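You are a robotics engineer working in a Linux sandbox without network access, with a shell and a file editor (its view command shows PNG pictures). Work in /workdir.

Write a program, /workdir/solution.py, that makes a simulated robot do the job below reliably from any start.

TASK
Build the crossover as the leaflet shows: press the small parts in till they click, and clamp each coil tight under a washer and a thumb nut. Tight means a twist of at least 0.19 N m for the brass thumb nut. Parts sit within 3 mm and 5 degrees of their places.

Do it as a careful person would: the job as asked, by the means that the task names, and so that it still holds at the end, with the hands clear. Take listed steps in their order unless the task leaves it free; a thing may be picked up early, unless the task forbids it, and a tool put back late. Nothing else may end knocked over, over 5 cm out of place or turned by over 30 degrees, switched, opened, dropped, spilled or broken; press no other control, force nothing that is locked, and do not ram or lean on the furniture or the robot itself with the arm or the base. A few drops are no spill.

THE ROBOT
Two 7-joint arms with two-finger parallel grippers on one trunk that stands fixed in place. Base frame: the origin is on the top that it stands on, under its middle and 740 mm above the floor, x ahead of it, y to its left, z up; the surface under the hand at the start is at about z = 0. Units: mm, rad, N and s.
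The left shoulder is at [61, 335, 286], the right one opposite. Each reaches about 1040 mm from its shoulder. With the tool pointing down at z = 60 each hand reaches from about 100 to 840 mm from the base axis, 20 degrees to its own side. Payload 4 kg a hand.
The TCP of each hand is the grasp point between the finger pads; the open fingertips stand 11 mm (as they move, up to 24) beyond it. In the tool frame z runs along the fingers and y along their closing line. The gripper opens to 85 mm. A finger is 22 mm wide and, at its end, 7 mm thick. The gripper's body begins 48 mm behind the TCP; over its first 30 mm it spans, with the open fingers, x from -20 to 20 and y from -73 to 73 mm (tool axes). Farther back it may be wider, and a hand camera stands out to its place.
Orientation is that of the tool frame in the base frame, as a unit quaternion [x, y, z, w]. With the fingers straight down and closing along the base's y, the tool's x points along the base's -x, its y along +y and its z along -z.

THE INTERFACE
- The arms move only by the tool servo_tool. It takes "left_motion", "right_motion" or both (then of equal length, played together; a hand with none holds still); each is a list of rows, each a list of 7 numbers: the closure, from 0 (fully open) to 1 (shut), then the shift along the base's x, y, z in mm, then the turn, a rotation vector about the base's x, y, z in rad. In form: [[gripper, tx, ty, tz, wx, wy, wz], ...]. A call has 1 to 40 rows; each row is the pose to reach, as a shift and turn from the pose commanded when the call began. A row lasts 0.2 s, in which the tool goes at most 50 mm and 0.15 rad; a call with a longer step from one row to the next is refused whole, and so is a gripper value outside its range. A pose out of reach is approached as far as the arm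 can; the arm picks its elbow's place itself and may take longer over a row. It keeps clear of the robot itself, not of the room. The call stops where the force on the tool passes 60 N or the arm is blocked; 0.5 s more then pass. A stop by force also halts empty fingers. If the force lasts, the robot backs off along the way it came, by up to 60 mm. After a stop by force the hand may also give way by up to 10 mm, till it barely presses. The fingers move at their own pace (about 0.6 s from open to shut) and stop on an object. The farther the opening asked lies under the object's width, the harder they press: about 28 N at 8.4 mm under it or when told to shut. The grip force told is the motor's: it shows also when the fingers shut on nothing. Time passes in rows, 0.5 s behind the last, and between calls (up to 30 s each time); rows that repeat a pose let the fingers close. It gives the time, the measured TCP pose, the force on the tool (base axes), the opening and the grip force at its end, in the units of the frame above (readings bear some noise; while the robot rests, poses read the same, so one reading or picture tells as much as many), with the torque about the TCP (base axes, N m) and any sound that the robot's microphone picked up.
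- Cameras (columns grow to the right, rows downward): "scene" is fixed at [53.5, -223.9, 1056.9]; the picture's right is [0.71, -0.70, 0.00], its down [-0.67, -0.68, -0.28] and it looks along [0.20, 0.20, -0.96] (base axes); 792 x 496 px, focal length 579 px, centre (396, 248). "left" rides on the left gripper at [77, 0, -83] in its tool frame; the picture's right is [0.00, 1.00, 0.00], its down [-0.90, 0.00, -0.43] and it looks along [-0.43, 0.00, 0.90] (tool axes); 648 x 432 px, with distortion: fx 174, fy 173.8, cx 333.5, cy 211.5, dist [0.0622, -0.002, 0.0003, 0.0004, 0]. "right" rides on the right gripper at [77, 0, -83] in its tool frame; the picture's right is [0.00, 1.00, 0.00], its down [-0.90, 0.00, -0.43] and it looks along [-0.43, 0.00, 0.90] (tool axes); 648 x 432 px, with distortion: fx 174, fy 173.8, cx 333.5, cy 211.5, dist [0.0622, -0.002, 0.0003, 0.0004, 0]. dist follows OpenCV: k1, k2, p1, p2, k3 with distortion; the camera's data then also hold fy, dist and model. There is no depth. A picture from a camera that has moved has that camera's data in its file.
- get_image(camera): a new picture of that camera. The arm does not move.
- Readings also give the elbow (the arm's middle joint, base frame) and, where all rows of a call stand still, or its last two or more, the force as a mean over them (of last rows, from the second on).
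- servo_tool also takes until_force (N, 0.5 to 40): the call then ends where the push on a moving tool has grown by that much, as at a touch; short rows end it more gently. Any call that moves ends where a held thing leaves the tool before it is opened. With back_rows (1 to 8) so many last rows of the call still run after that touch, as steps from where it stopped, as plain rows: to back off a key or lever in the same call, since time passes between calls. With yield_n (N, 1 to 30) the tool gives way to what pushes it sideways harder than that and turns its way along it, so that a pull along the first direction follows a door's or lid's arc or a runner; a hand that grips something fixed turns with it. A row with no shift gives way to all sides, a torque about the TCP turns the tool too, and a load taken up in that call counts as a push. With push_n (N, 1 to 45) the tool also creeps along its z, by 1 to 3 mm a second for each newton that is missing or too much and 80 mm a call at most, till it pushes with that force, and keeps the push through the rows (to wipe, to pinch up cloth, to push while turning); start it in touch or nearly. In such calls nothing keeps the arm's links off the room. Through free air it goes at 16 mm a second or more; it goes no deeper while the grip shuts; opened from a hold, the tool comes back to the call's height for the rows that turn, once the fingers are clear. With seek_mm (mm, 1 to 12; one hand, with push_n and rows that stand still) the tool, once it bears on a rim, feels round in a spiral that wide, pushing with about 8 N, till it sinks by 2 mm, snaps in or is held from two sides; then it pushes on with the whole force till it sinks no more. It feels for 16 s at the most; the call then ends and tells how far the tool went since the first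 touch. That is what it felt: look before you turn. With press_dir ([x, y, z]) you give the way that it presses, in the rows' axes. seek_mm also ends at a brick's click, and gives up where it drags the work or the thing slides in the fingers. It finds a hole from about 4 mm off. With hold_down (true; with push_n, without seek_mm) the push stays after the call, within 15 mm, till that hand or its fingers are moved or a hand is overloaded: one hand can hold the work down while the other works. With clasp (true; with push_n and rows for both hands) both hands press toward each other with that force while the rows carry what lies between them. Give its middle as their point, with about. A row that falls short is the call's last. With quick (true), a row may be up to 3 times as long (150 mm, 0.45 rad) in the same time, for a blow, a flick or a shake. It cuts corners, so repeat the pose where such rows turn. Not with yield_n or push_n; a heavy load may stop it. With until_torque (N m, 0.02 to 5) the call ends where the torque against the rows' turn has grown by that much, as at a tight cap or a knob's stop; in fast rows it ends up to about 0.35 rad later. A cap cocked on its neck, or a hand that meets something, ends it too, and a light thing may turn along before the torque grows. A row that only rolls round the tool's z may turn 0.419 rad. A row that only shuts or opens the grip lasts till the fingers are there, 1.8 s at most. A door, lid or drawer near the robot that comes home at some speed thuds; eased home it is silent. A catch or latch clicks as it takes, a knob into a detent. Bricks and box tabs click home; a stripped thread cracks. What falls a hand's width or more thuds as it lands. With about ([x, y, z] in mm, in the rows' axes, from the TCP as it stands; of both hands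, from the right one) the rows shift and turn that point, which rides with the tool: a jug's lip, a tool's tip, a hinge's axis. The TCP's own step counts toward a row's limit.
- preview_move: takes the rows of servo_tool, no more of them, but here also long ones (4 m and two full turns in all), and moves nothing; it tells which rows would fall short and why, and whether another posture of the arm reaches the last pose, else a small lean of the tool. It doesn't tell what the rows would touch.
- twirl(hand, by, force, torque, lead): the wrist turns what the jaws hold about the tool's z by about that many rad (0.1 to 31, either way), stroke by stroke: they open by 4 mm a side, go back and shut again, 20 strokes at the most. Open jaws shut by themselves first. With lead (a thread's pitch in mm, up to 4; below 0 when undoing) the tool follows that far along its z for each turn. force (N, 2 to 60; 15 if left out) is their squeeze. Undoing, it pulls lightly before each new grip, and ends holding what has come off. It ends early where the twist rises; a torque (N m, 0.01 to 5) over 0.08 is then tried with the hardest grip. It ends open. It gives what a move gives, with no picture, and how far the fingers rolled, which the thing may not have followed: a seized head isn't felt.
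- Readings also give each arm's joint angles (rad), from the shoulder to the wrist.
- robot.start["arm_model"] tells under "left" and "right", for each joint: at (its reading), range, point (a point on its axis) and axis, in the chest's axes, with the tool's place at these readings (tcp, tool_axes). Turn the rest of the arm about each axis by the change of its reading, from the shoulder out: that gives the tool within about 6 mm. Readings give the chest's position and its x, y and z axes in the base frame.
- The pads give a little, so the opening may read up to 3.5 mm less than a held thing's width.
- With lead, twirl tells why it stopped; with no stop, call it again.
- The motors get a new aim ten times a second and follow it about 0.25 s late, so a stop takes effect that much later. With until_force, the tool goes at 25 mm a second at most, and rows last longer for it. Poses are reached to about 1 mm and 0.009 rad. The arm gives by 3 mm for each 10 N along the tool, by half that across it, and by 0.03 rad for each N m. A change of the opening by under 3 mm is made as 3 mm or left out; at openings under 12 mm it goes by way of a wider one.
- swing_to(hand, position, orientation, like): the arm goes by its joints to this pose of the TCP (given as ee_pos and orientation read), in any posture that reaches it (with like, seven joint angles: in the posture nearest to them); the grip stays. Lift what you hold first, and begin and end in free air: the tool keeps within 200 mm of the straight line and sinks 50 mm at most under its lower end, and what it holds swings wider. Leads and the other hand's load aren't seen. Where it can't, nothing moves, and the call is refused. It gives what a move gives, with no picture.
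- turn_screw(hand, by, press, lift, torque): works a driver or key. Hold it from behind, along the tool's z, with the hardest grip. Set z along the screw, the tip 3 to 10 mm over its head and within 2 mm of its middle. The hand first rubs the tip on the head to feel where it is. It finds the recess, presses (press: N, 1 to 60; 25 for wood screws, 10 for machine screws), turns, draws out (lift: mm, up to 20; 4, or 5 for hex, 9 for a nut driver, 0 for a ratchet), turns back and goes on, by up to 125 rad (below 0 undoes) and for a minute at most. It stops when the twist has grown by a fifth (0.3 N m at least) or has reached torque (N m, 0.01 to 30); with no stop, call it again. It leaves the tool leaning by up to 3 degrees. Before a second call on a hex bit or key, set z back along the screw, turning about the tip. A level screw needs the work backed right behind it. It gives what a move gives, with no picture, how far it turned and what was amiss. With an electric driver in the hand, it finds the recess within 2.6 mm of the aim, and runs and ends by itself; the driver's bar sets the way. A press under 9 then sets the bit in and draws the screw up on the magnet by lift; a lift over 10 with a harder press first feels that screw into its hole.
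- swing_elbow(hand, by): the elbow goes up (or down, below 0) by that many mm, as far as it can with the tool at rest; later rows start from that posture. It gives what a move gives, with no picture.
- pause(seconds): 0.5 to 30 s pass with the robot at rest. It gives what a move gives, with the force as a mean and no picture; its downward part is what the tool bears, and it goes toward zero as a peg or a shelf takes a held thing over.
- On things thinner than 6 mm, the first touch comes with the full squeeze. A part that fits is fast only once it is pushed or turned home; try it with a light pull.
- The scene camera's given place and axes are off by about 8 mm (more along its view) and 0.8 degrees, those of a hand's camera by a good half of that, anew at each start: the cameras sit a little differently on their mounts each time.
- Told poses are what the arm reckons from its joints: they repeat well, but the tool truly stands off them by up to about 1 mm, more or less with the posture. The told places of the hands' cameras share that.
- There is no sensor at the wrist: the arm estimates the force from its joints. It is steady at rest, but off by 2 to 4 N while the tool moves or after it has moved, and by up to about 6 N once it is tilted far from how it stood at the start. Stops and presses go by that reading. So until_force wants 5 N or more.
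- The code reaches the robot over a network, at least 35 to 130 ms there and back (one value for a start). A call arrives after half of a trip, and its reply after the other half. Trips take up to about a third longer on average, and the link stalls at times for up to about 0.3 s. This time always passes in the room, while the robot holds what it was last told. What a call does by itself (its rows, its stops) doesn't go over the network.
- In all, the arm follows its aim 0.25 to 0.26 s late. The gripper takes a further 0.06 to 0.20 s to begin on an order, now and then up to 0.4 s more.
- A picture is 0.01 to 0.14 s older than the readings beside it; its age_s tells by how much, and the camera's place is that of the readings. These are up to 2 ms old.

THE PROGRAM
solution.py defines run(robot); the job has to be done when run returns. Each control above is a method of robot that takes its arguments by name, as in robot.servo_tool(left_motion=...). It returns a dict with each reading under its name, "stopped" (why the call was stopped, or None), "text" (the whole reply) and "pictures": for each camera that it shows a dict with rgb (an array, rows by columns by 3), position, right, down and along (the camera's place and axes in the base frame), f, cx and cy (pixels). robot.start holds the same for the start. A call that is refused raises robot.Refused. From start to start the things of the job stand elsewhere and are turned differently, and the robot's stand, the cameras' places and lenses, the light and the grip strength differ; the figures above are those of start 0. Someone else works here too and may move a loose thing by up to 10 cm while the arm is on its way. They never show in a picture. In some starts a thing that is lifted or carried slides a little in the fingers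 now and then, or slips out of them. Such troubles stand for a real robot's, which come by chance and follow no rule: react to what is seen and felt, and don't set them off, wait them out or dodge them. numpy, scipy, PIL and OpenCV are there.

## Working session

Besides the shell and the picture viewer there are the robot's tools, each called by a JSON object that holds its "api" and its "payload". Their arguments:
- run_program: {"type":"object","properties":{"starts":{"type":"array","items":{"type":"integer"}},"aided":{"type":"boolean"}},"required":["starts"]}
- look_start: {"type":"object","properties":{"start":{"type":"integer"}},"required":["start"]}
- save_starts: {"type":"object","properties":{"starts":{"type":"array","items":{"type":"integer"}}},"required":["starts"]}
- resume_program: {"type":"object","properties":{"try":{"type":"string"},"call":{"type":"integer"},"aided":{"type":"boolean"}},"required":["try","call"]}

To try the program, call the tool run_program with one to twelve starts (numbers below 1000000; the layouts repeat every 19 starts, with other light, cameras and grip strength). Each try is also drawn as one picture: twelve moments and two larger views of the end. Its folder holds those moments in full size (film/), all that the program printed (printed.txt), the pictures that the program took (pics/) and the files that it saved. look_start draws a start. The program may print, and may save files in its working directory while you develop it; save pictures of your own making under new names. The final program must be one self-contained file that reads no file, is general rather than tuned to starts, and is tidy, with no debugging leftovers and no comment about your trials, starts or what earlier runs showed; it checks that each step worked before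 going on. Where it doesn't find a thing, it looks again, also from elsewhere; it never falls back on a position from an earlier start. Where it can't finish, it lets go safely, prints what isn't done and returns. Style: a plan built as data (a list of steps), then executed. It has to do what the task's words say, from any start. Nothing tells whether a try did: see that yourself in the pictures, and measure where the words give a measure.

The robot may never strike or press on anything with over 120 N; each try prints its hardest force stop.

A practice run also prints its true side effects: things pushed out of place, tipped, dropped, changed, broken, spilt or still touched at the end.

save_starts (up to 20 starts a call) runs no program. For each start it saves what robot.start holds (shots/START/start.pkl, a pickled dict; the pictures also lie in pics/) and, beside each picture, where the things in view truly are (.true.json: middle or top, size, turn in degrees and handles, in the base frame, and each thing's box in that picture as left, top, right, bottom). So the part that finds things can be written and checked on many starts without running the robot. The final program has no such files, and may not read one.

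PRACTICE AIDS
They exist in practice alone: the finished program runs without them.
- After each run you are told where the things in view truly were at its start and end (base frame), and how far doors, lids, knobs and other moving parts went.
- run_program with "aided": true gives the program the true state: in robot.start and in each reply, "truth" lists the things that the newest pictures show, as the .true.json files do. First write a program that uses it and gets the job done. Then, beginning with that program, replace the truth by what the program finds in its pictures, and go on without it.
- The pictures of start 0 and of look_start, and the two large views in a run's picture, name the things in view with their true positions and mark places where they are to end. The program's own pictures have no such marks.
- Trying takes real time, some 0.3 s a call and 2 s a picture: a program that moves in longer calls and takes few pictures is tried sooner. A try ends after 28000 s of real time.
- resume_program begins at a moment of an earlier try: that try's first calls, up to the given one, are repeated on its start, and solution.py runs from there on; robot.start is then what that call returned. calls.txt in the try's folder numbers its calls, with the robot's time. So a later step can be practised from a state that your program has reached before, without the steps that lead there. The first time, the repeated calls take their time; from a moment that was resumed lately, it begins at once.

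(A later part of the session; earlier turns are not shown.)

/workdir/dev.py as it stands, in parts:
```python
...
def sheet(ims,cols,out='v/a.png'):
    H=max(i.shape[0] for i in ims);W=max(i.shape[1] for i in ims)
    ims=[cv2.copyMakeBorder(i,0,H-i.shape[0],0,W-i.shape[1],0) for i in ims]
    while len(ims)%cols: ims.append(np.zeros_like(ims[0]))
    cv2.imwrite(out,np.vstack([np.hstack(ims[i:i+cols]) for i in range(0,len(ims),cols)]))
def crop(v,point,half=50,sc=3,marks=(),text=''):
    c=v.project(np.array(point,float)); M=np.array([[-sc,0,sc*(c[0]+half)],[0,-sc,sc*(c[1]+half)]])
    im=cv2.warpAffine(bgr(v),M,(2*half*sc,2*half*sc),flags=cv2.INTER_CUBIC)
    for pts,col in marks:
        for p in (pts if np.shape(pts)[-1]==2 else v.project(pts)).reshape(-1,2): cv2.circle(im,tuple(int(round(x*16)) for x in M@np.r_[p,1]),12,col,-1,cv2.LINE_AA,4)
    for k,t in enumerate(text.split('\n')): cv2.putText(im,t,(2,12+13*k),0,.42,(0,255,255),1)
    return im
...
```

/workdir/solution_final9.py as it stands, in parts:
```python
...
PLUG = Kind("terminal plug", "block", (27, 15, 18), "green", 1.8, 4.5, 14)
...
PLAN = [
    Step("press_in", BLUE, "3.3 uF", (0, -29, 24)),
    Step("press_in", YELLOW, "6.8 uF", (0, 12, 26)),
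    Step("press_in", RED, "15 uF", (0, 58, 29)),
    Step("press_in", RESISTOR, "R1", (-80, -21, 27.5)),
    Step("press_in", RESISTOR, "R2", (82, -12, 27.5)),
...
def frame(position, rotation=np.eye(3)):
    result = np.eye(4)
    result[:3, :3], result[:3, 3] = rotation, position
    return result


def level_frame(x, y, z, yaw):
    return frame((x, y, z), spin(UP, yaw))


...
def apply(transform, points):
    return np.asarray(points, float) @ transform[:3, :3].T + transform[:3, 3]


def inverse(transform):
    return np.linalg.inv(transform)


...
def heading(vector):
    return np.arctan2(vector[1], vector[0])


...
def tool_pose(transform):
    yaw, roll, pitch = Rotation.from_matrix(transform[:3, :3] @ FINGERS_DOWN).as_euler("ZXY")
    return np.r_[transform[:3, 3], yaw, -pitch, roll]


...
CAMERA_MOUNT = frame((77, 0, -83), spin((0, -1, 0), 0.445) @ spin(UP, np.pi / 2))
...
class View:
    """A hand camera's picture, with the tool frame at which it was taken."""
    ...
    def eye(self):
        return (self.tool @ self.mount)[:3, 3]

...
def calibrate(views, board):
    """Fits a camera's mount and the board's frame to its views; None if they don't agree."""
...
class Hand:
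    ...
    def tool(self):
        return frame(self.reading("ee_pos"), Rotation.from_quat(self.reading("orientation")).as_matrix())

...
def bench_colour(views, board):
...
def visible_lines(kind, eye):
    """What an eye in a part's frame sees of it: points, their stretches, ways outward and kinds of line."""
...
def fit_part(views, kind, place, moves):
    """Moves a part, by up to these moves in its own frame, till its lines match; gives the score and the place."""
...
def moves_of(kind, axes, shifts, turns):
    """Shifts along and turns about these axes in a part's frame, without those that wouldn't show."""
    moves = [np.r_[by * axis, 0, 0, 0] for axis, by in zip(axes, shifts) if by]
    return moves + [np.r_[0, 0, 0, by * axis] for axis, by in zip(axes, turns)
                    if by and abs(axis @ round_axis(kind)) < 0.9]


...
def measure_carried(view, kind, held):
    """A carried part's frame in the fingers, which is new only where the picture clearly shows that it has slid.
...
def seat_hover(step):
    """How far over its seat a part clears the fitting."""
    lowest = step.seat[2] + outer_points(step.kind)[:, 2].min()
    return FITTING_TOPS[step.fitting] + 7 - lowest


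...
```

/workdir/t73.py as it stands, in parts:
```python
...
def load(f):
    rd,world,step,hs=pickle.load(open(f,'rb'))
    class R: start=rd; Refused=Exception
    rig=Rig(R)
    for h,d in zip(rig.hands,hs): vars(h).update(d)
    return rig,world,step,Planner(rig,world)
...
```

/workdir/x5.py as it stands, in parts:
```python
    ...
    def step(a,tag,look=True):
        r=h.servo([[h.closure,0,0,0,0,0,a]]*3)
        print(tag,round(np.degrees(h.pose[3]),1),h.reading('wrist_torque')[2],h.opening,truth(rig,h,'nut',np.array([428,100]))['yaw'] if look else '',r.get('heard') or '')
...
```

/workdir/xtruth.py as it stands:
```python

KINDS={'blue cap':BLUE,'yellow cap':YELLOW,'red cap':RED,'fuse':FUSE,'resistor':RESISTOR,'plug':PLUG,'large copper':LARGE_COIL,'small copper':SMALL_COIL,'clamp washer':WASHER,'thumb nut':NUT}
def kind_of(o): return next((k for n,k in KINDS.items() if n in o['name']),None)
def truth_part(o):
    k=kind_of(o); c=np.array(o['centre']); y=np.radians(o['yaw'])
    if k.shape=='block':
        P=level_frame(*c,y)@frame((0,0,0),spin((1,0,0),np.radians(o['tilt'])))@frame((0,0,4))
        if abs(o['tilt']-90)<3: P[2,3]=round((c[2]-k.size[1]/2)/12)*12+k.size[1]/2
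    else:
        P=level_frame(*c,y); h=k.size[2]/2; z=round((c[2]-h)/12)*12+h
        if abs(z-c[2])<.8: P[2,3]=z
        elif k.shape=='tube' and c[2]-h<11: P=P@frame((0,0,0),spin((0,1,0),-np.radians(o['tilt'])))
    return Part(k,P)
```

View /workdir/v/a.png

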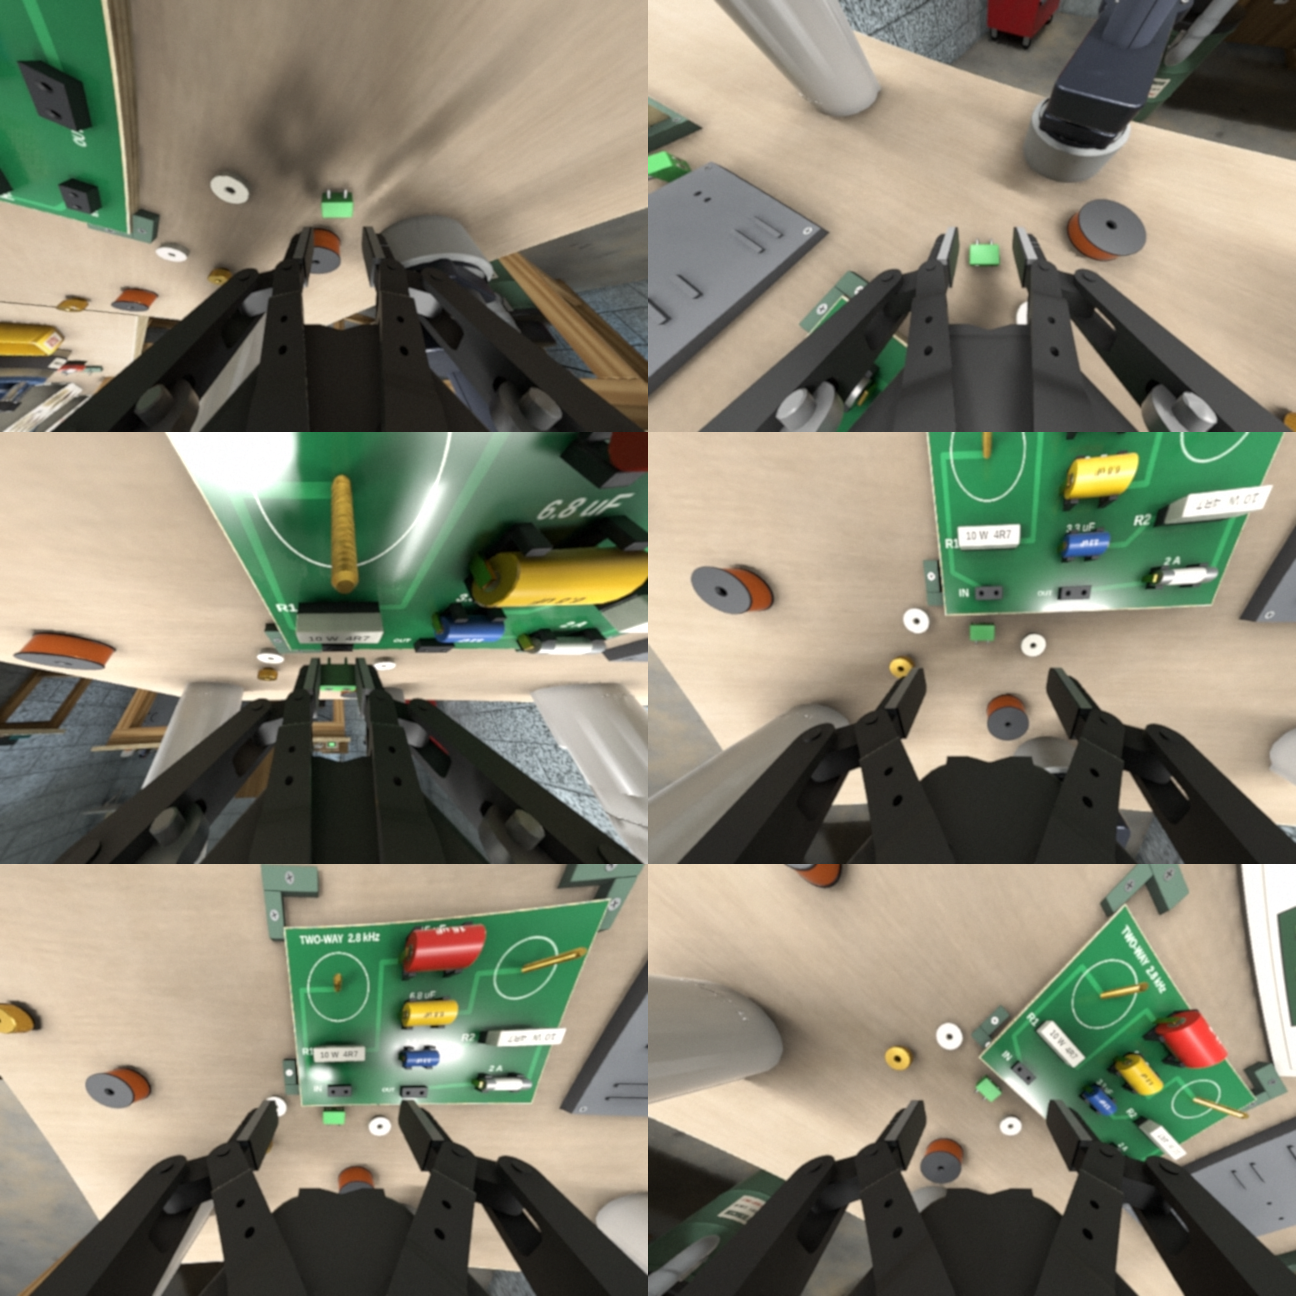

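```bash
cd /workdir; cat xlog.py xspy.py; sed -n 1,60p dev.py; ls *.py | tr '\n' ' '; python3 - <<'EOF'
import cv2,numpy as np,json
R='runs/045_start141/pics/'
for n in (291,307,322,337): print(n,open(R+f'{n}_left.json').read()[:160])
ims=[cv2.resize(cv2.imread(R+f'{n}_left.png')[160:300,265:405],None,fx=4.5,fy=4.5,interpolation=cv2.INTER_CUBIC) for n in (307,322,337,435)]
ims=[(255*(i/255.)**0.6).astype(np.uint8) for i in ims]
cv2.imwrite('v/a.png',np.vstack([np.hstack(ims[i:i+2]) for i in (0,2)]))
EOF
```

```text
# ---- logging of every view, for offline work
import pickle, sys, time as _time
np.set_printoptions(suppress=True, linewidth=200, precision=2)
LOG = dict(views=[], notes=[])
_look = Hand.look
def _logged_look(self):
    reply = self.rig.robot.get_image(camera=self.name)
    v = View(reply["pictures"][self.name], self.tool[:3, 3], self.opening, self.mount, self.bench)
    v.truth = reply.get("truth"); v.index = len(LOG['views']) + 1
    d = {k: x for k, x in vars(v).items() if k != 'rgb'}
    b = BUILDER[0]
    d.update(hand=self.name, caller=sys._getframe(1).f_code.co_name, part=self.part and self.part.kind.name, held=self.held, time=self.rig.readings['time'],
             board=self.board, step=STEP[0], parts=b.world and [(p.kind.name, p.place.copy(), p.fitting) for p in b.world.parts],
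             other=self.other.angles, angles=self.angles)
    LOG['views'].append(d)
    return v
Hand.look = _logged_look
BUILDER, STEP = [None], [None]
_init = Builder.__init__
def _init2(self, robot):
    _init(self, robot); BUILDER[0] = self
Builder.__init__ = _init2
_do = Builder.do
def _do2(self, step):
    STEP[0] = PLAN.index(step); print(f"-- {STEP[0]} {step.kind.name} t={self.rig.readings['time']:.0f} view {len(LOG['views'])} call {_N[0]}", file=_TR, flush=True); _do(self, step)
Builder.do = _do2
_pick = Builder.pick
def _pick2(self, move):
    print(f"   pick {move.hand.name} at {move.part.middle.round(0)} yaw/tilt {move.grasp.pose[3:5]} w {move.grasp.width} gap {move.grasp.gap:.1f} rank {move.grasp.rank:.1f} rest {None if move.rest is None else move.rest[:2, 3].round(0)}", file=_TR, flush=True)
    return _pick(self, move)
Builder.pick = _pick2
_run = run
def run(robot):
    t0 = _time.time()
    try:
        _run(robot)
    finally:
        b = BUILDER[0]
        LOG['cal'] = {h.name: (h.mount, h.board) for h in b.rig.hands}; LOG['bench'] = {h.name: h.bench for h in b.rig.hands}
        LOG['leaflet'] = b.world and b.world.leaflet
        LOG['start'] = {k: v for k, v in robot.start.items() if k != 'pictures'}
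        pickle.dump(LOG, open('log.pkl', 'wb'))
        print('real', round(_time.time() - t0), 's; sim', b.rig.readings['time'])
_TR = open('trace.txt', 'w'); _N = [0]
_call = Rig.call
def _call2(self, control, **a):
    _N[0] += 1; _t = _time.time()
    try: r = _call(self, control, **a)
    except Trouble as e:
        print(_N[0], control, 'REFUSED', e, file=_TR, flush=True); raise
    h = next(x for x in self.hands if a.get('hand') == x.name or f'{x.name}_motion' in a)
    f = sys._getframe(1); chain = []
    while f and len(chain) < 6: chain.append(f.f_code.co_name); f = f.f_back
    rows = a.get(f'{h.name}_motion')
    print(_N[0], f"{r['time']:.1f}", f'[{_time.time() - _t:.1f}]', h.name[0], '<'.join(c for c in chain if c[0] not in '_<' and c not in ('call', 'servo')), rows and (len(rows), np.array(rows[-1])), {k: v for k, v in a.items() if k in ('until_force', 'push_n', 'seek_mm', 'until_torque')} or '',
          '->', h.pose, 'j7', round(h.angles[6], 1), 'w', h.opening, 'F', h.reading('contact_force'), 'Tz', h.reading('wrist_torque')[2], r['stopped'] or '', r.get('heard') or '',
          {k: v for k, v in r.items() if k not in KNOWN and 'mean' not in k and 'allow' not in k} or '', file=_TR, flush=True)
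    return r
KNOWN = {f'{h}_{k}' for h in ('left', 'right') for k in ('ee_pos', 'orientation', 'contact_force', 'wrist_torque', 'grip_width', 'grasp_force', 'joint angles', 'elbow')} | {'time', 'stopped', 'text', 'pictures', 'truth', 'chest position', 'chest axes', 'heard'}
Rig.call = _call2
_look2 = Hand.look
def _logged_look2(self):
    _N[0] += 1; v = _look2(self); LOG['views'][-1].update(call=_N[0], caller=sys._getframe(1).f_code.co_name); return v
Hand.look = _logged_look2

def _tinit2(self, *a):
    Exception.__init__(self, *a); print('TROUBLE', *a, file=_TR, flush=True)
Trouble.__init__ = _tinit2

# ---- spies: what perception concluded, beside the truth where it is given
import resource as _res
def _truths(view): return view.truth['things'] if isinstance(view.truth, dict) else view.truth or []
def _off(view, kind, place):
    c = apply(place, [0, 0, -4 if kind.pitch else 0])
    o = min([o for o in _truths(view) if kind_of(o) == kind], key=lambda o: np.linalg.norm(o['centre'] - c), default=None)
    return o and f"true{np.round(view.tool[:3, :3].T @ (o['centre'] - c), 1)} tilt {o['tilt']}"
def _note(*a): print('   ', *a, file=_TR, flush=True)
_mc, _up, _fi, _fc = measure_carried, update_parts, Builder.feel_in, Builder.over_seat
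def _delta(a, b): return np.round(b[:3, 3] - a[:3, 3], 1)
def measure_carried(view, kind, held):
    r = _mc(view, kind, held); _note('CARRIED', kind.name, _delta(held, r), _off(view, kind, view.tool @ r)); return r
def _over(self, hand, step):
    g = _fc(self, hand, step); _note('GOAL', step.kind.name, g.round(2).tolist()); return g
Builder.over_seat = _over
def update_parts(world, views, skip=None):
    before = {id(p): (p, p.place.copy()) for p in world.parts}; t = _time.process_time(); _up(world, views, skip)
    ch = [f"{'?' * int(p.doubted)}{p.kind.name}{' new' + str(p.middle.round(0)) if id(p) not in before else ''}" for p in world.parts
          if p.doubted or id(p) not in before or np.linalg.norm(p.middle - before[id(p)][1][:3, 3]) > 3]
    _note('UPDATE', len(views), f'{_time.process_time() - t:.1f}s', f'{_res.getrusage(0).ru_maxrss >> 10}MB', ch if before else '', dict((k.name, n) for k, n in world.missing().items()) or '')

_ff, _ld = fit_fallen, leads
LOG['fits'] = []
def fit_fallen(world, views, kind, point, count=20):
    t = _time.process_time(); r = _ff(world, views, kind, point, count); B = inverse(world.board)
    LOG['fits'].append(dict(views=[v.index - 1 for v in views], kind=kind.name, point=point, count=count, score=r.score, place=r.part.place, awkward=r.part.awkward, step=STEP[0],
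                            parts=[(p.kind.name, p.place.copy(), p.fitting) for p in world.parts]))
    if count == 20: _note('INSPECT', kind.name, len(views), f'{r.score:.2f}', 'awk' * int(r.part.awkward), apply(B, r.part.middle).round(), r.part.place[2, :3].round(1), _off(views[0], kind, r.part.place), f'{_time.process_time() - t:.0f}s')
    return r
def leads(world, views, kind):
    t = _time.process_time(); r = _ld(world, views, kind); _note('LEADS', kind.name, [apply(inverse(world.board), p).round().tolist() for p in r], f'{_time.process_time() - t:.0f}s'); return r

_dr = Builder.drag
def _drag2(self, hand, part, route, shift):
    _note('DRAG', hand.name, part.kind.name, apply(inverse(self.world.board), part.middle).round(), (self.world.board[:3, :3].T @ shift).round(), route.goal); _dr(self, hand, part, route, shift)
Builder.drag = _drag2
import pickle,cv2,numpy as np,json,glob,sys,os
import core
from core import *
np.set_printoptions(suppress=True,linewidth=180,precision=2)
exec(open('/workdir/xtruth.py').read())
KIND={s.kind.name:s.kind for s in PLAN}
def load(run):
    L=pickle.load(open(f'/workdir/runs/{run}/log.pkl','rb'))
    files=[f for f in sorted(glob.glob(f'/workdir/runs/{run}/pics/*.png'),key=lambda f:int(os.path.basename(f).split('_')[0])) if not os.path.basename(f).startswith('000')]
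    files=files[len(files)-len(L['views']):]
    vs=[]
    for d,f in zip(L['views'],files):
        assert d['hand'] in f,(d['hand'],f)
        v=View.__new__(View); v.__dict__.update(d); v.file=f; v.rgb=np.ascontiguousarray(cv2.imread(f)[...,::-1]); v.mount=L['cal'][d['hand']][0]; v.board=L['cal'][d['hand']][1]; vs.append(v)
    for h in ('left','right'):
        b=bench_colour([v for v in vs if v.hand==h and v.caller=='calibrate_hand'] or [v for v in vs if v.hand==h],L['cal'][h][1])
        for v in vs:
            if v.hand==h: v.bench=b
    return L,vs
def bgr(v): return np.ascontiguousarray(v.rgb[...,::-1].clip(0,255).astype(np.uint8))
def sheet(ims,cols,out='v/a.png'):
    H=max(i.shape[0] for i in ims);W=max(i.shape[1] for i in ims)
    ims=[cv2.copyMakeBorder(i,0,H-i.shape[0],0,W-i.shape[1],0) for i in ims]
    while len(ims)%cols: ims.append(np.zeros_like(ims[0]))
    cv2.imwrite(out,np.vstack([np.hstack(ims[i:i+cols]) for i in range(0,len(ims),cols)]))
def crop(v,point,half=50,sc=3,marks=(),text=''):
    c=v.project(np.array(point,float)); M=np.array([[-sc,0,sc*(c[0]+half)],[0,-sc,sc*(c[1]+half)]])
    im=cv2.warpAffine(bgr(v),M,(2*half*sc,2*half*sc),flags=cv2.INTER_CUBIC)
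    for pts,col in marks:
        for p in (pts if np.shape(pts)[-1]==2 else v.project(pts)).reshape(-1,2): cv2.circle(im,tuple(int(round(x*16)) for x in M@np.r_[p,1]),12,col,-1,cv2.LINE_AA,4)
    for k,t in enumerate(text.split('\n')): cv2.putText(im,t,(2,12+13*k),0,.42,(0,255,255),1)
    return im
def ray(v,px):
    K=np.array([[v.focal[0],0,v.centre[0]],[0,v.focal[1],v.centre[1]],[0,0,1]])
    u=cv2.undistortPointsIter(np.array([[px]],float),K,v.dist,None,None,(3,50,1e-9))[0,0]
    d=(v.tool@v.mount)[:3,:3]@np.r_[u,1]; return d/np.linalg.norm(d)
def tri(vs,pxs):
    A=np.zeros((3,3));b=np.zeros(3)
    for v,p in zip(vs,pxs):
        d=ray(v,p);M=np.eye(3)-np.outer(d,d);A+=M;b+=M@v.eye
    x=np.linalg.solve(A,b); return x,[np.round(v.project(x)-p,1).tolist() for v,p in zip(vs,pxs)]
RUNS=sorted([os.path.basename(p) for p in glob.glob('/workdir/runs/02[23]_start*') if p[-11:]!='022_start12'],key=lambda r:int(r.split('start')[1]))
def truths(v): return v.truth['things'] if isinstance(v.truth,dict) else v.truth or []
def true_parts(vs):
    out=[]
    for v in vs:
        for o in truths(v):
            if kind_of(o):
                p=truth_part(o)
                if all(np.linalg.norm(q.middle-p.middle)>6 for q in out): out.append(p)
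    return out
def world_of(L):
    w=World(L['cal']['left'][1]); w.leaflet,w.leaflet_half=L['leaflet'],LEAFLET_HALF+3; return w
COLS=[(120,120,120),(0,0,255),(0,170,0),(255,0,0),(0,160,255),(200,0,200),(160,160,0),(0,0,0)]
def scatter(sets,xr,yr,label='',size=600):
    im=np.full((size,size,3),255,np.uint8); f=lambda x,y:(int((x-xr[0])/(xr[1]-xr[0])*size),int((yr[1]-y)/(yr[1]-yr[0])*size))
    st=lambda r:0.1 if r[1]-r[0]<1.6 else 0.5
    for x in np.arange(np.ceil(xr[0]/st(xr))*st(xr),xr[1],st(xr)): cv2.line(im,f(x,yr[0]),f(x,yr[1]),(225,)*3); cv2.putText(im,f'{x:.1f}',(f(x,0)[0]-10,size-4),0,.4,0)
    for y in np.arange(np.ceil(yr[0]/st(yr))*st(yr),yr[1],st(yr)): cv2.line(im,f(xr[0],y),f(xr[1],y),(225,)*3); cv2.putText(im,f'{y:.1f}',(2,f(0,y)[1]+4),0,.4,0)
    for i,(k,x,y) in enumerate(sets):
ba.py cam0.py core.py core_new.py core_old.py dev.py e1.py e10.py e11.py e12.py e2.py e3.py e4.py e5.py e6.py e7.py e8.py e9.py e91.py ed.py fake.py lint.py mkres.py mont.py sol_034.py sol_037.py solution.py solution_final9.py t1.py t10.py t11.py t12.py t13.py t14.py t15.py t16.py t17.py t18.py t19.py t2.py t20.py t21.py t22.py t23.py t24.py t25.py t26.py t27.py t28.py t29.py t3.py t30.py t31.py t32.py t33.py t34.py t35.py t36.py t37.py t38.py t39.py t4.py t40.py t41.py t42.py t43.py t44.py t45.py t46.py t47.py t48.py t49.py t5.py t50.py t51.py t52.py t53.py t54.py t55.py t56.py t57.py t58.py t59.py t6.py t60.py t61.py t62.py t63.py t64.py t65.py t66.py t67.py t68.py t69.py t7.py t70.py t71.py t72.py t73.py t74.py t75.py t76.py t77.py t78.py t79.py t8.py t80.py t81.py t82.py t83.py t84.py t85.py t86.py t87.py t88.py t89.py t9.py t90.py tr.py x1.py x2.py x3.py x4.py x5.py x6.py x7.py x8.py xaid.py xarm.py xdrop.py xexp.py xexp2.py xf.py xlib.py xlog.py xpocket.py xres.py xspy.py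 xstate.py xtruth.py 291 {"position": [283.4, -143.2, 143.3], "right": [-1.0, 0.0009, 0.0007], "down": [0.0012, 0.9026, 0.4304], "along": [-0.0002, 0.4304, -0.9026], "f": 174.0, "cx": 3
307 {"position": [176.8, -83.8, 119.3], "right": [-0.8034, -0.5954, -0.0045], "down": [-0.4395, 0.588, 0.6791], "along": [-0.4017, 0.5476, -0.734], "f": 174.0, "cx"
322 {"position": [199.0, -5.3, 171.0], "right": [-0.4971, 0.8677, 0.0044], "down": [0.7715, 0.4443, -0.4554], "along": [-0.3971, -0.223, -0.8903], "f": 174.0, "cx":
337 {"position": [405.6, 99.7, 75.9], "right": [0.0023, -1.0, 0.0034], "down": [-0.4568, 0.002, 0.8896], "along": [-0.8896, -0.0036, -0.4568], "f": 174.0, "cx": 333
```

View /workdir/v/a.png

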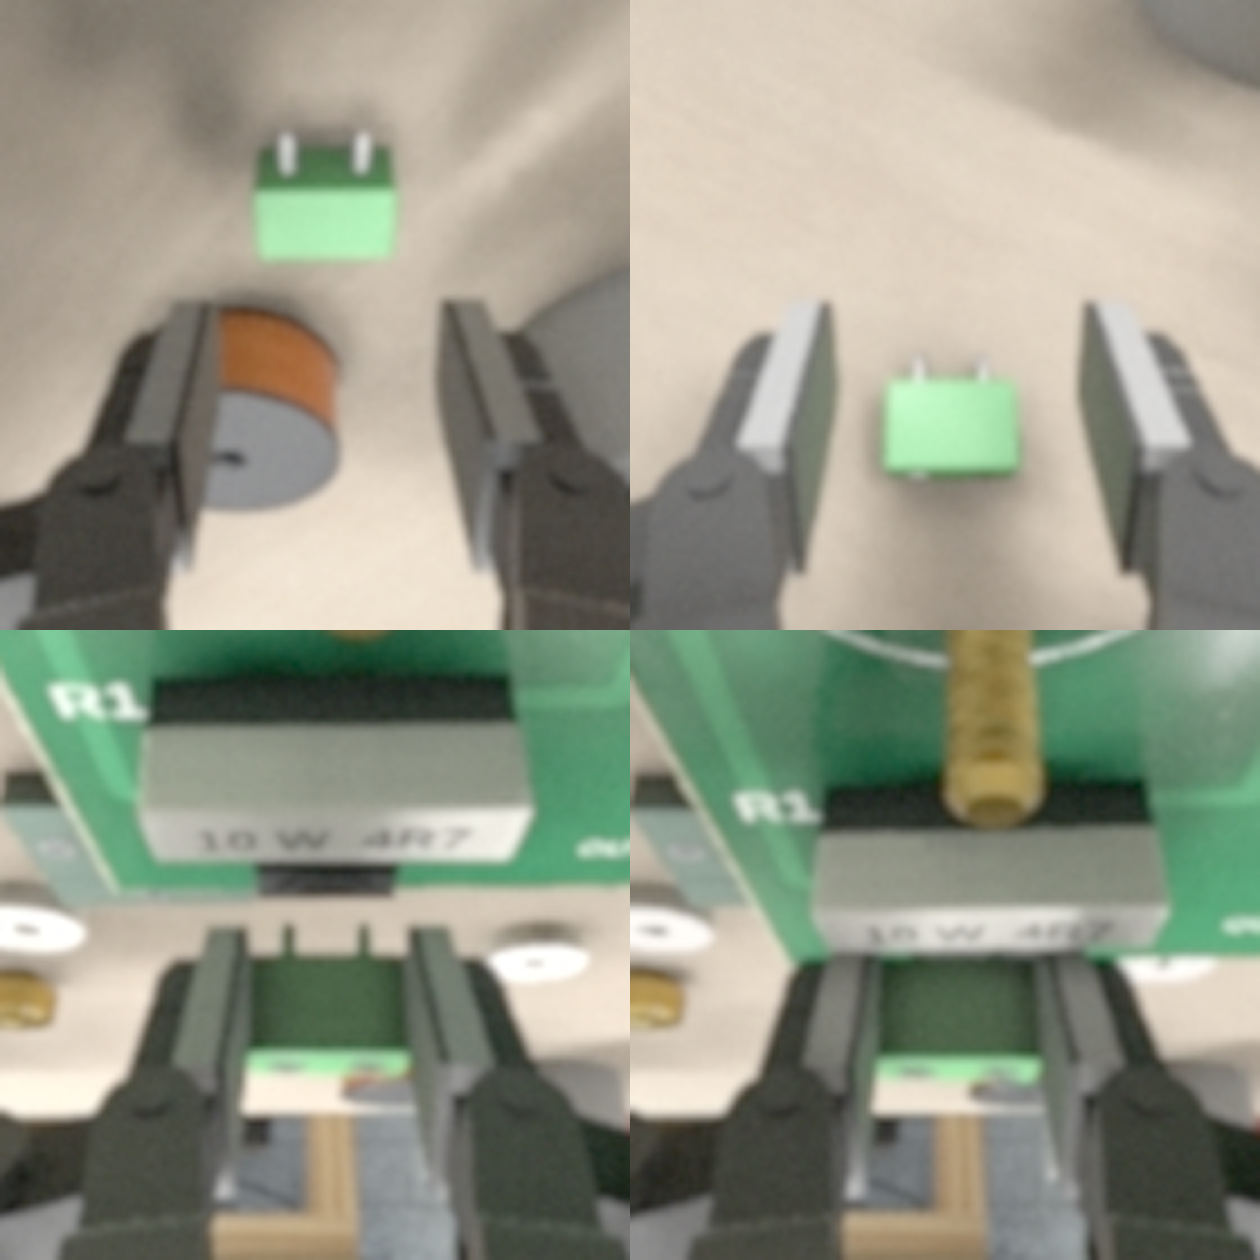

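```bash
cd /workdir; cat mkres.py; cat xres.py; cat xtruth.py; python3 - <<'EOF'
import json,glob,os
for f in sorted(glob.glob('runs/045_start141/pics/*.json'))[:20]:
    d=json.load(open(f)); print(os.path.basename(f),d['position'],d['along'])
EOF
```

```text
"""mkres.py RUN CALL [UNTIL]: writes xstate.py, the state of a run at its first picture from that call on"""
import pickle,sys,base64
L=pickle.load(open(f'runs/{sys.argv[1]}/log.pkl','rb')); call=int(sys.argv[2])
V=L['views']; i=next((i for i,v in enumerate(V) if v.get('call',0)>=call),len(V)-1); v=V[i]
d=dict(arm_model=L['start']['arm_model'],cal=L['cal'],bench=L['bench'],leaflet=L['leaflet'],parts=v['parts'],step=v['step'],call=call,until=int(sys.argv[3]) if len(sys.argv)>3 else 99,
       part=v['part'] if v['call']==call else None,hand=v['hand'],held=v['held'],taken=V[i-1]['tool'][:3,3])
print('from view at call',v.get('call'),'step',v['step'],v['caller'],d['part'])
open('xstate.py','w').write(f"\nimport pickle,base64\nSTATE = pickle.loads(base64.b64decode({base64.b64encode(pickle.dumps(d))!r}))\n_N[0] = STATE['call']\n")

def resume_builder(robot, log):
    robot.start.setdefault('arm_model', log['arm_model'])
    b = Builder(robot)
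    for h in b.rig.hands: (h.mount, h.board), h.bench = log['cal'][h.name], log['bench'][h.name]
    b.world = World(b.rig.hands[0].board); b.planner = Planner(b.rig, b.world)
    for h in b.rig.hands: b.choose_berth(h)
    b.world.leaflet, b.world.leaflet_half = log['leaflet'], LEAFLET_HALF + 6
    kinds = {s.kind.name: s.kind for s in PLAN}
    for name, place, fitting in log['parts']:
        p = Part(kinds[name], place); p.fitting = fitting; b.world.parts.append(p)
    if log['part']:
        h = next(h for h in b.rig.hands if h.name == log['hand']); h.held = log['held']; h.closure = 1.0
        h.part = min(b.world.loose(kinds[log['part']]), key=lambda p: np.linalg.norm(p.middle - log['taken'])); h.origin = h.part.place
    STEP[0] = log['step']
    return b
def _run(robot):
    b = resume_builder(robot, STATE)
    first = STATE['step']; hand = next((h for h in b.rig.hands if h.part), None)
    if hand:
        step, part = PLAN[first], hand.part
        try:
            getattr(b, step.action)(hand, step); part.place, part.fitting, part.doubted = hand.board @ frame(step.seat), step.fitting, False; first += 1
        except Trouble as t: print('Trouble', t)
    try:
        for step in PLAN[first:STATE['until']]: b.do(step)
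    except Failure as t: print('Stopped', t)
    b.stand_clear()

KINDS={'blue cap':BLUE,'yellow cap':YELLOW,'red cap':RED,'fuse':FUSE,'resistor':RESISTOR,'plug':PLUG,'large copper':LARGE_COIL,'small copper':SMALL_COIL,'clamp washer':WASHER,'thumb nut':NUT}
def kind_of(o): return next((k for n,k in KINDS.items() if n in o['name']),None)
def truth_part(o):
    k=kind_of(o); c=np.array(o['centre']); y=np.radians(o['yaw'])
    if k.shape=='block':
        P=level_frame(*c,y)@frame((0,0,0),spin((1,0,0),np.radians(o['tilt'])))@frame((0,0,4))
        if abs(o['tilt']-90)<3: P[2,3]=round((c[2]-k.size[1]/2)/12)*12+k.size[1]/2
    else:
        P=level_frame(*c,y); h=k.size[2]/2; z=round((c[2]-h)/12)*12+h
        if abs(z-c[2])<.8: P[2,3]=z
        elif k.shape=='tube' and c[2]-h<11: P=P@frame((0,0,0),spin((0,1,0),-np.radians(o['tilt'])))
    return Part(k,P)
000_left.json [368.1, 120.9, 415.0] [0.4301, 0.0003, -0.9028]
000_right.json [388.8, -281.9, 356.8] [0.4307, 0.0003, -0.9024]
000_scene.json [165.9, 819.6, 672.5] [0.0263, -0.7908, -0.6115]
004_left.json [262.1, 149.0, 424.5] [0.3418, -0.0028, -0.9397]
007_right.json [260.9, -149.7, 425.7] [0.3407, -0.0028, -0.9402]
014_left.json [291.6, 23.3, 187.5] [0.4297, -0.0001, -0.903]
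016_left.json [242.7, 22.6, 146.9] [0.7108, 0.006, -0.7034]
019_left.json [299.0, 3.7, 201.6] [0.1004, 0.0998, -0.9899]
021_left.json [305.5, -48.4, 213.0] [0.1552, 0.3998, -0.9033]
024_left.json [333.2, -72.8, 182.4] [-0.0011, 0.4275, -0.904]
026_left.json [367.2, -11.5, 189.9] [-0.2922, 0.1735, -0.9404]
033_right.json [290.3, 24.5, 188.6] [0.4293, -0.0014, -0.9032]
036_right.json [242.3, 24.6, 148.2] [0.7102, -0.0004, -0.704]
038_right.json [298.0, 44.4, 202.7] [0.0995, -0.1075, -0.9893]
041_right.json [304.1, 95.6, 213.8] [0.1576, -0.398, -0.9038]
043_right.json [332.2, 121.0, 183.3] [0.0008, -0.4342, -0.9008]
046_right.json [365.6, 59.6, 190.8] [-0.2882, -0.1752, -0.9414]
049_right.json [109.7, -40.7, 250.3] [-0.0766, -0.3306, -0.9407]
052_right.json [140.9, -240.2, 250.5] [0.0784, 0.3312, -0.9403]
054_right.json [331.4, -260.2, 250.5] [0.0769, 0.3305, -0.9406]
```

```bash
cd /workdir; cat > t92.py <<'EOF'
from dev import *
import base64
R='runs/045_start141/pics/'
def vw(name,opening,mount=CAMERA_MOUNT,bench=None):
    d=json.load(open(R+name+'.json')); d['rgb']=cv2.imread(R+name+'.png')[...,::-1]
    rot=Rotation.from_matrix(np.array([d[k] for k in ('right','down','along')]).T).as_matrix()
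    T=frame(d['position'],rot)@inverse(CAMERA_MOUNT)
    return View(d,T[:3,3],opening,mount,bench)
cal={};bench={}
for h,ns in (('left',(14,16,19,21,24,26)),('right',(33,36,38,41,43,46))):
    V=[vw(f'{n:03d}_{h}',85) for n in ns]; cal[h]=calibrate(V,level_frame(340,20,0,-np.pi/2)); bench[h]=bench_colour(V,cal[h][1]); print(h,cal[h][1][:3,3],heading(cal[h][1][:3,1]),(inverse(CAMERA_MOUNT)@cal[h][0])[:3,3])
v=vw('337_left',26,cal['left'][0],bench['left']); B=cal['left'][1]; step=PLAN[6]
print('tool',tool_pose(v.tool),'hover',seat_hover(step))
place=frame((0,0,seat_hover(step)))@B@frame(step.seat); held=inverse(v.tool)@place; print('held',held)
m=measure_carried(v,PLUG,held); print('measured',m[:3,3]-held[:3,3])
s,p=fit_part([v],PLUG,place,moves_of(PLUG,np.eye(3),[3,3,3],[.2,0,0])); print(s,(inverse(place)@p), fit_part([v],PLUG,place,[np.r_[.01,0,0,0,0,0]])[0])
u=vw('322_left',41,cal['left'][0],bench['left']); print('pick view',tool_pose(u.tool))
ln=lambda v,P:apply(P,visible_lines(PLUG,apply(inverse(P),v.eye))[0])
sock=apply(B,[(-80+x,-64+y,21) for x in (-13.5,-7,7,13.5) for y in (-7.5,0,7.5)])
a=crop(v,place[:3,3],45,7,[(ln(v,place),(0,0,255)),(sock,(0,255,255))]); b=crop(v,place[:3,3],45,7,[(ln(v,p),(0,0,255))])
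sheet([(255*(i/255.)**0.6).astype(np.uint8) for i in (a,b)],2)
pickle.dump((cal,bench,held),open('s141.pkl','wb'))
EOF
python3 t92.py
```

```text
left [341.26  19.72  -0.05] -0.0005270692049130565 [-2.38  3.9  -5.08]
right [340.46  19.5    1.87] 0.006477133285812568 [-2.86  3.09  3.33]
tool [294.04  99.38  56.58  -3.14   0.65   0.  ] hover 15.0
held [[-0.    0.8  -0.61 -6.26]
 [ 1.    0.    0.   -0.45]
 [ 0.   -0.61 -0.8  19.4 ]
 [ 0.    0.    0.    1.  ]]
measured [0. 0. 0.]
1.0372155671122583 [[ 1.    0.   -0.    0.4 ]
 [-0.    0.98 -0.22 -2.11]
 [ 0.    0.22  0.98 -0.54]
 [ 0.    0.    0.    1.  ]] 0.1533786821086485
pick view [182.15 -14.39  59.41   0.52  -0.92   0.  ]
```

View /workdir/v/a.png

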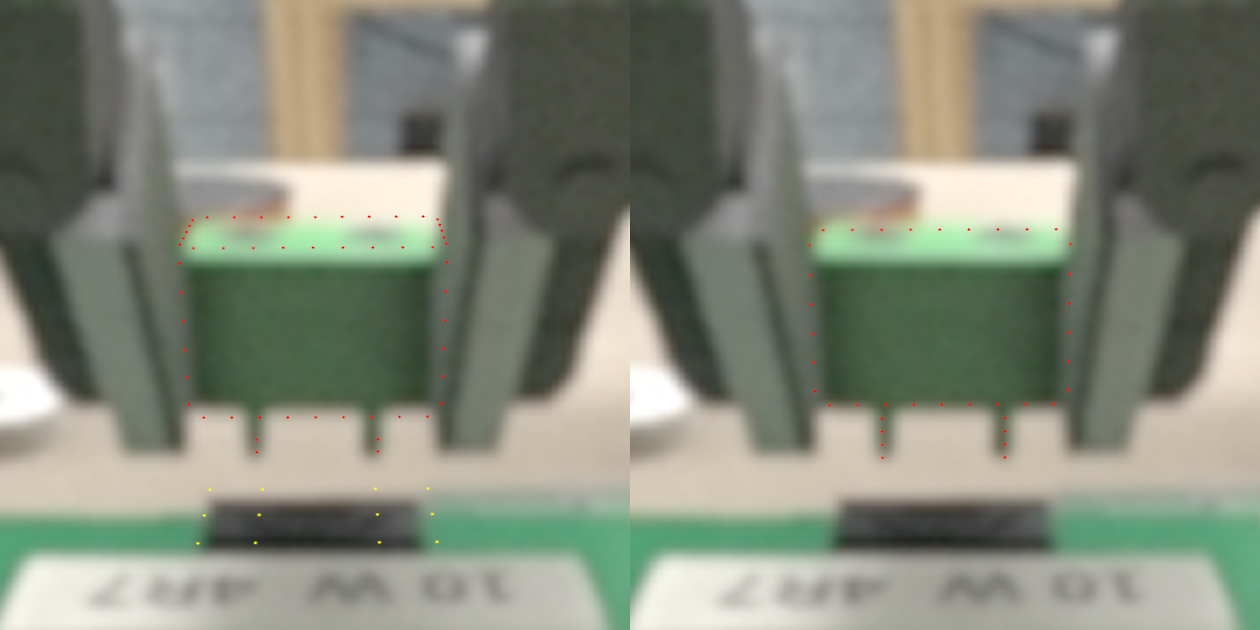

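```bash
cd /workdir; cat > t93.py <<'EOF'
from dev import *
ims=[]
ln=lambda v,P:apply(P,visible_lines(PLUG,apply(inverse(P),v.eye))[0])
for r in range(124,132):
    L,vs=load(f'044_start{r}')
    for v in vs:
        if v.part==PLUG.name:
            P=v.tool@v.held; st=PLAN[v.step]
            sock=apply(v.board,[(st.seat[0]+x,st.seat[1]+y,21) for x in (-13.5,-7,7,13.5) for y in (-7.5,0,7.5)])
            s=fit_part([v],PLUG,P,[np.r_[.01,0,0,0,0,0]])[0]
            print(r,v.call,v.hand,tool_pose(v.tool)[4].round(2),v.held[:3,3],v.opening,round(s,2))
            ims.append((255*(crop(v,P[:3,3],32,5,[(ln(v,P),(0,0,255)),(sock,(0,255,255))],f'{r} {tool_pose(v.tool)[4]:.2f} {s:.2f}')/255.)**.6).astype(np.uint8))
sheet(ims[:16],4)
EOF
python3 t93.py
```

```text
124 255 left 0.65 [-5.96  0.   20.12] 27.2 0.77
124 289 left 0.65 [-5.83  0.   20.45] 27.2 0.86
125 258 right 0.65 [-6.43  0.   20.61] 27.2 0.41
125 382 right 0.65 [-5.84  0.   20.6 ] 26.8 0.53
126 281 left 0.65 [-6.48 -0.   20.91] 26.9 0.68
126 319 left 0.65 [-6.07  0.   20.27] 26.9 0.36
127 285 left 0.65 [-6.17  0.   20.83] 27.2 0.71
127 325 left 0.65 [-6.1   0.   20.71] 26.8 0.81
128 315 right 0.65 [-11.58   0.    24.61] 26.9 0.47
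128 353 left 0.65 [-6.33  0.   20.54] 26.9 0.72
129 330 left 0.66 [-5.98 -0.   20.8 ] 26.9 0.16
129 380 right 0.65 [-6.21 -0.   20.23] 26.9 0.69
130 278 left 0.65 [-6.74  0.   21.13] 27.0 0.65
130 315 left 0.65 [-5.76  0.   20.97] 27.0 0.77
131 258 left 0.65 [-5.82 -0.   20.76] 26.9 0.11
131 320 left 0.65 [-6.04  0.   20.55] 26.9 0.71
```

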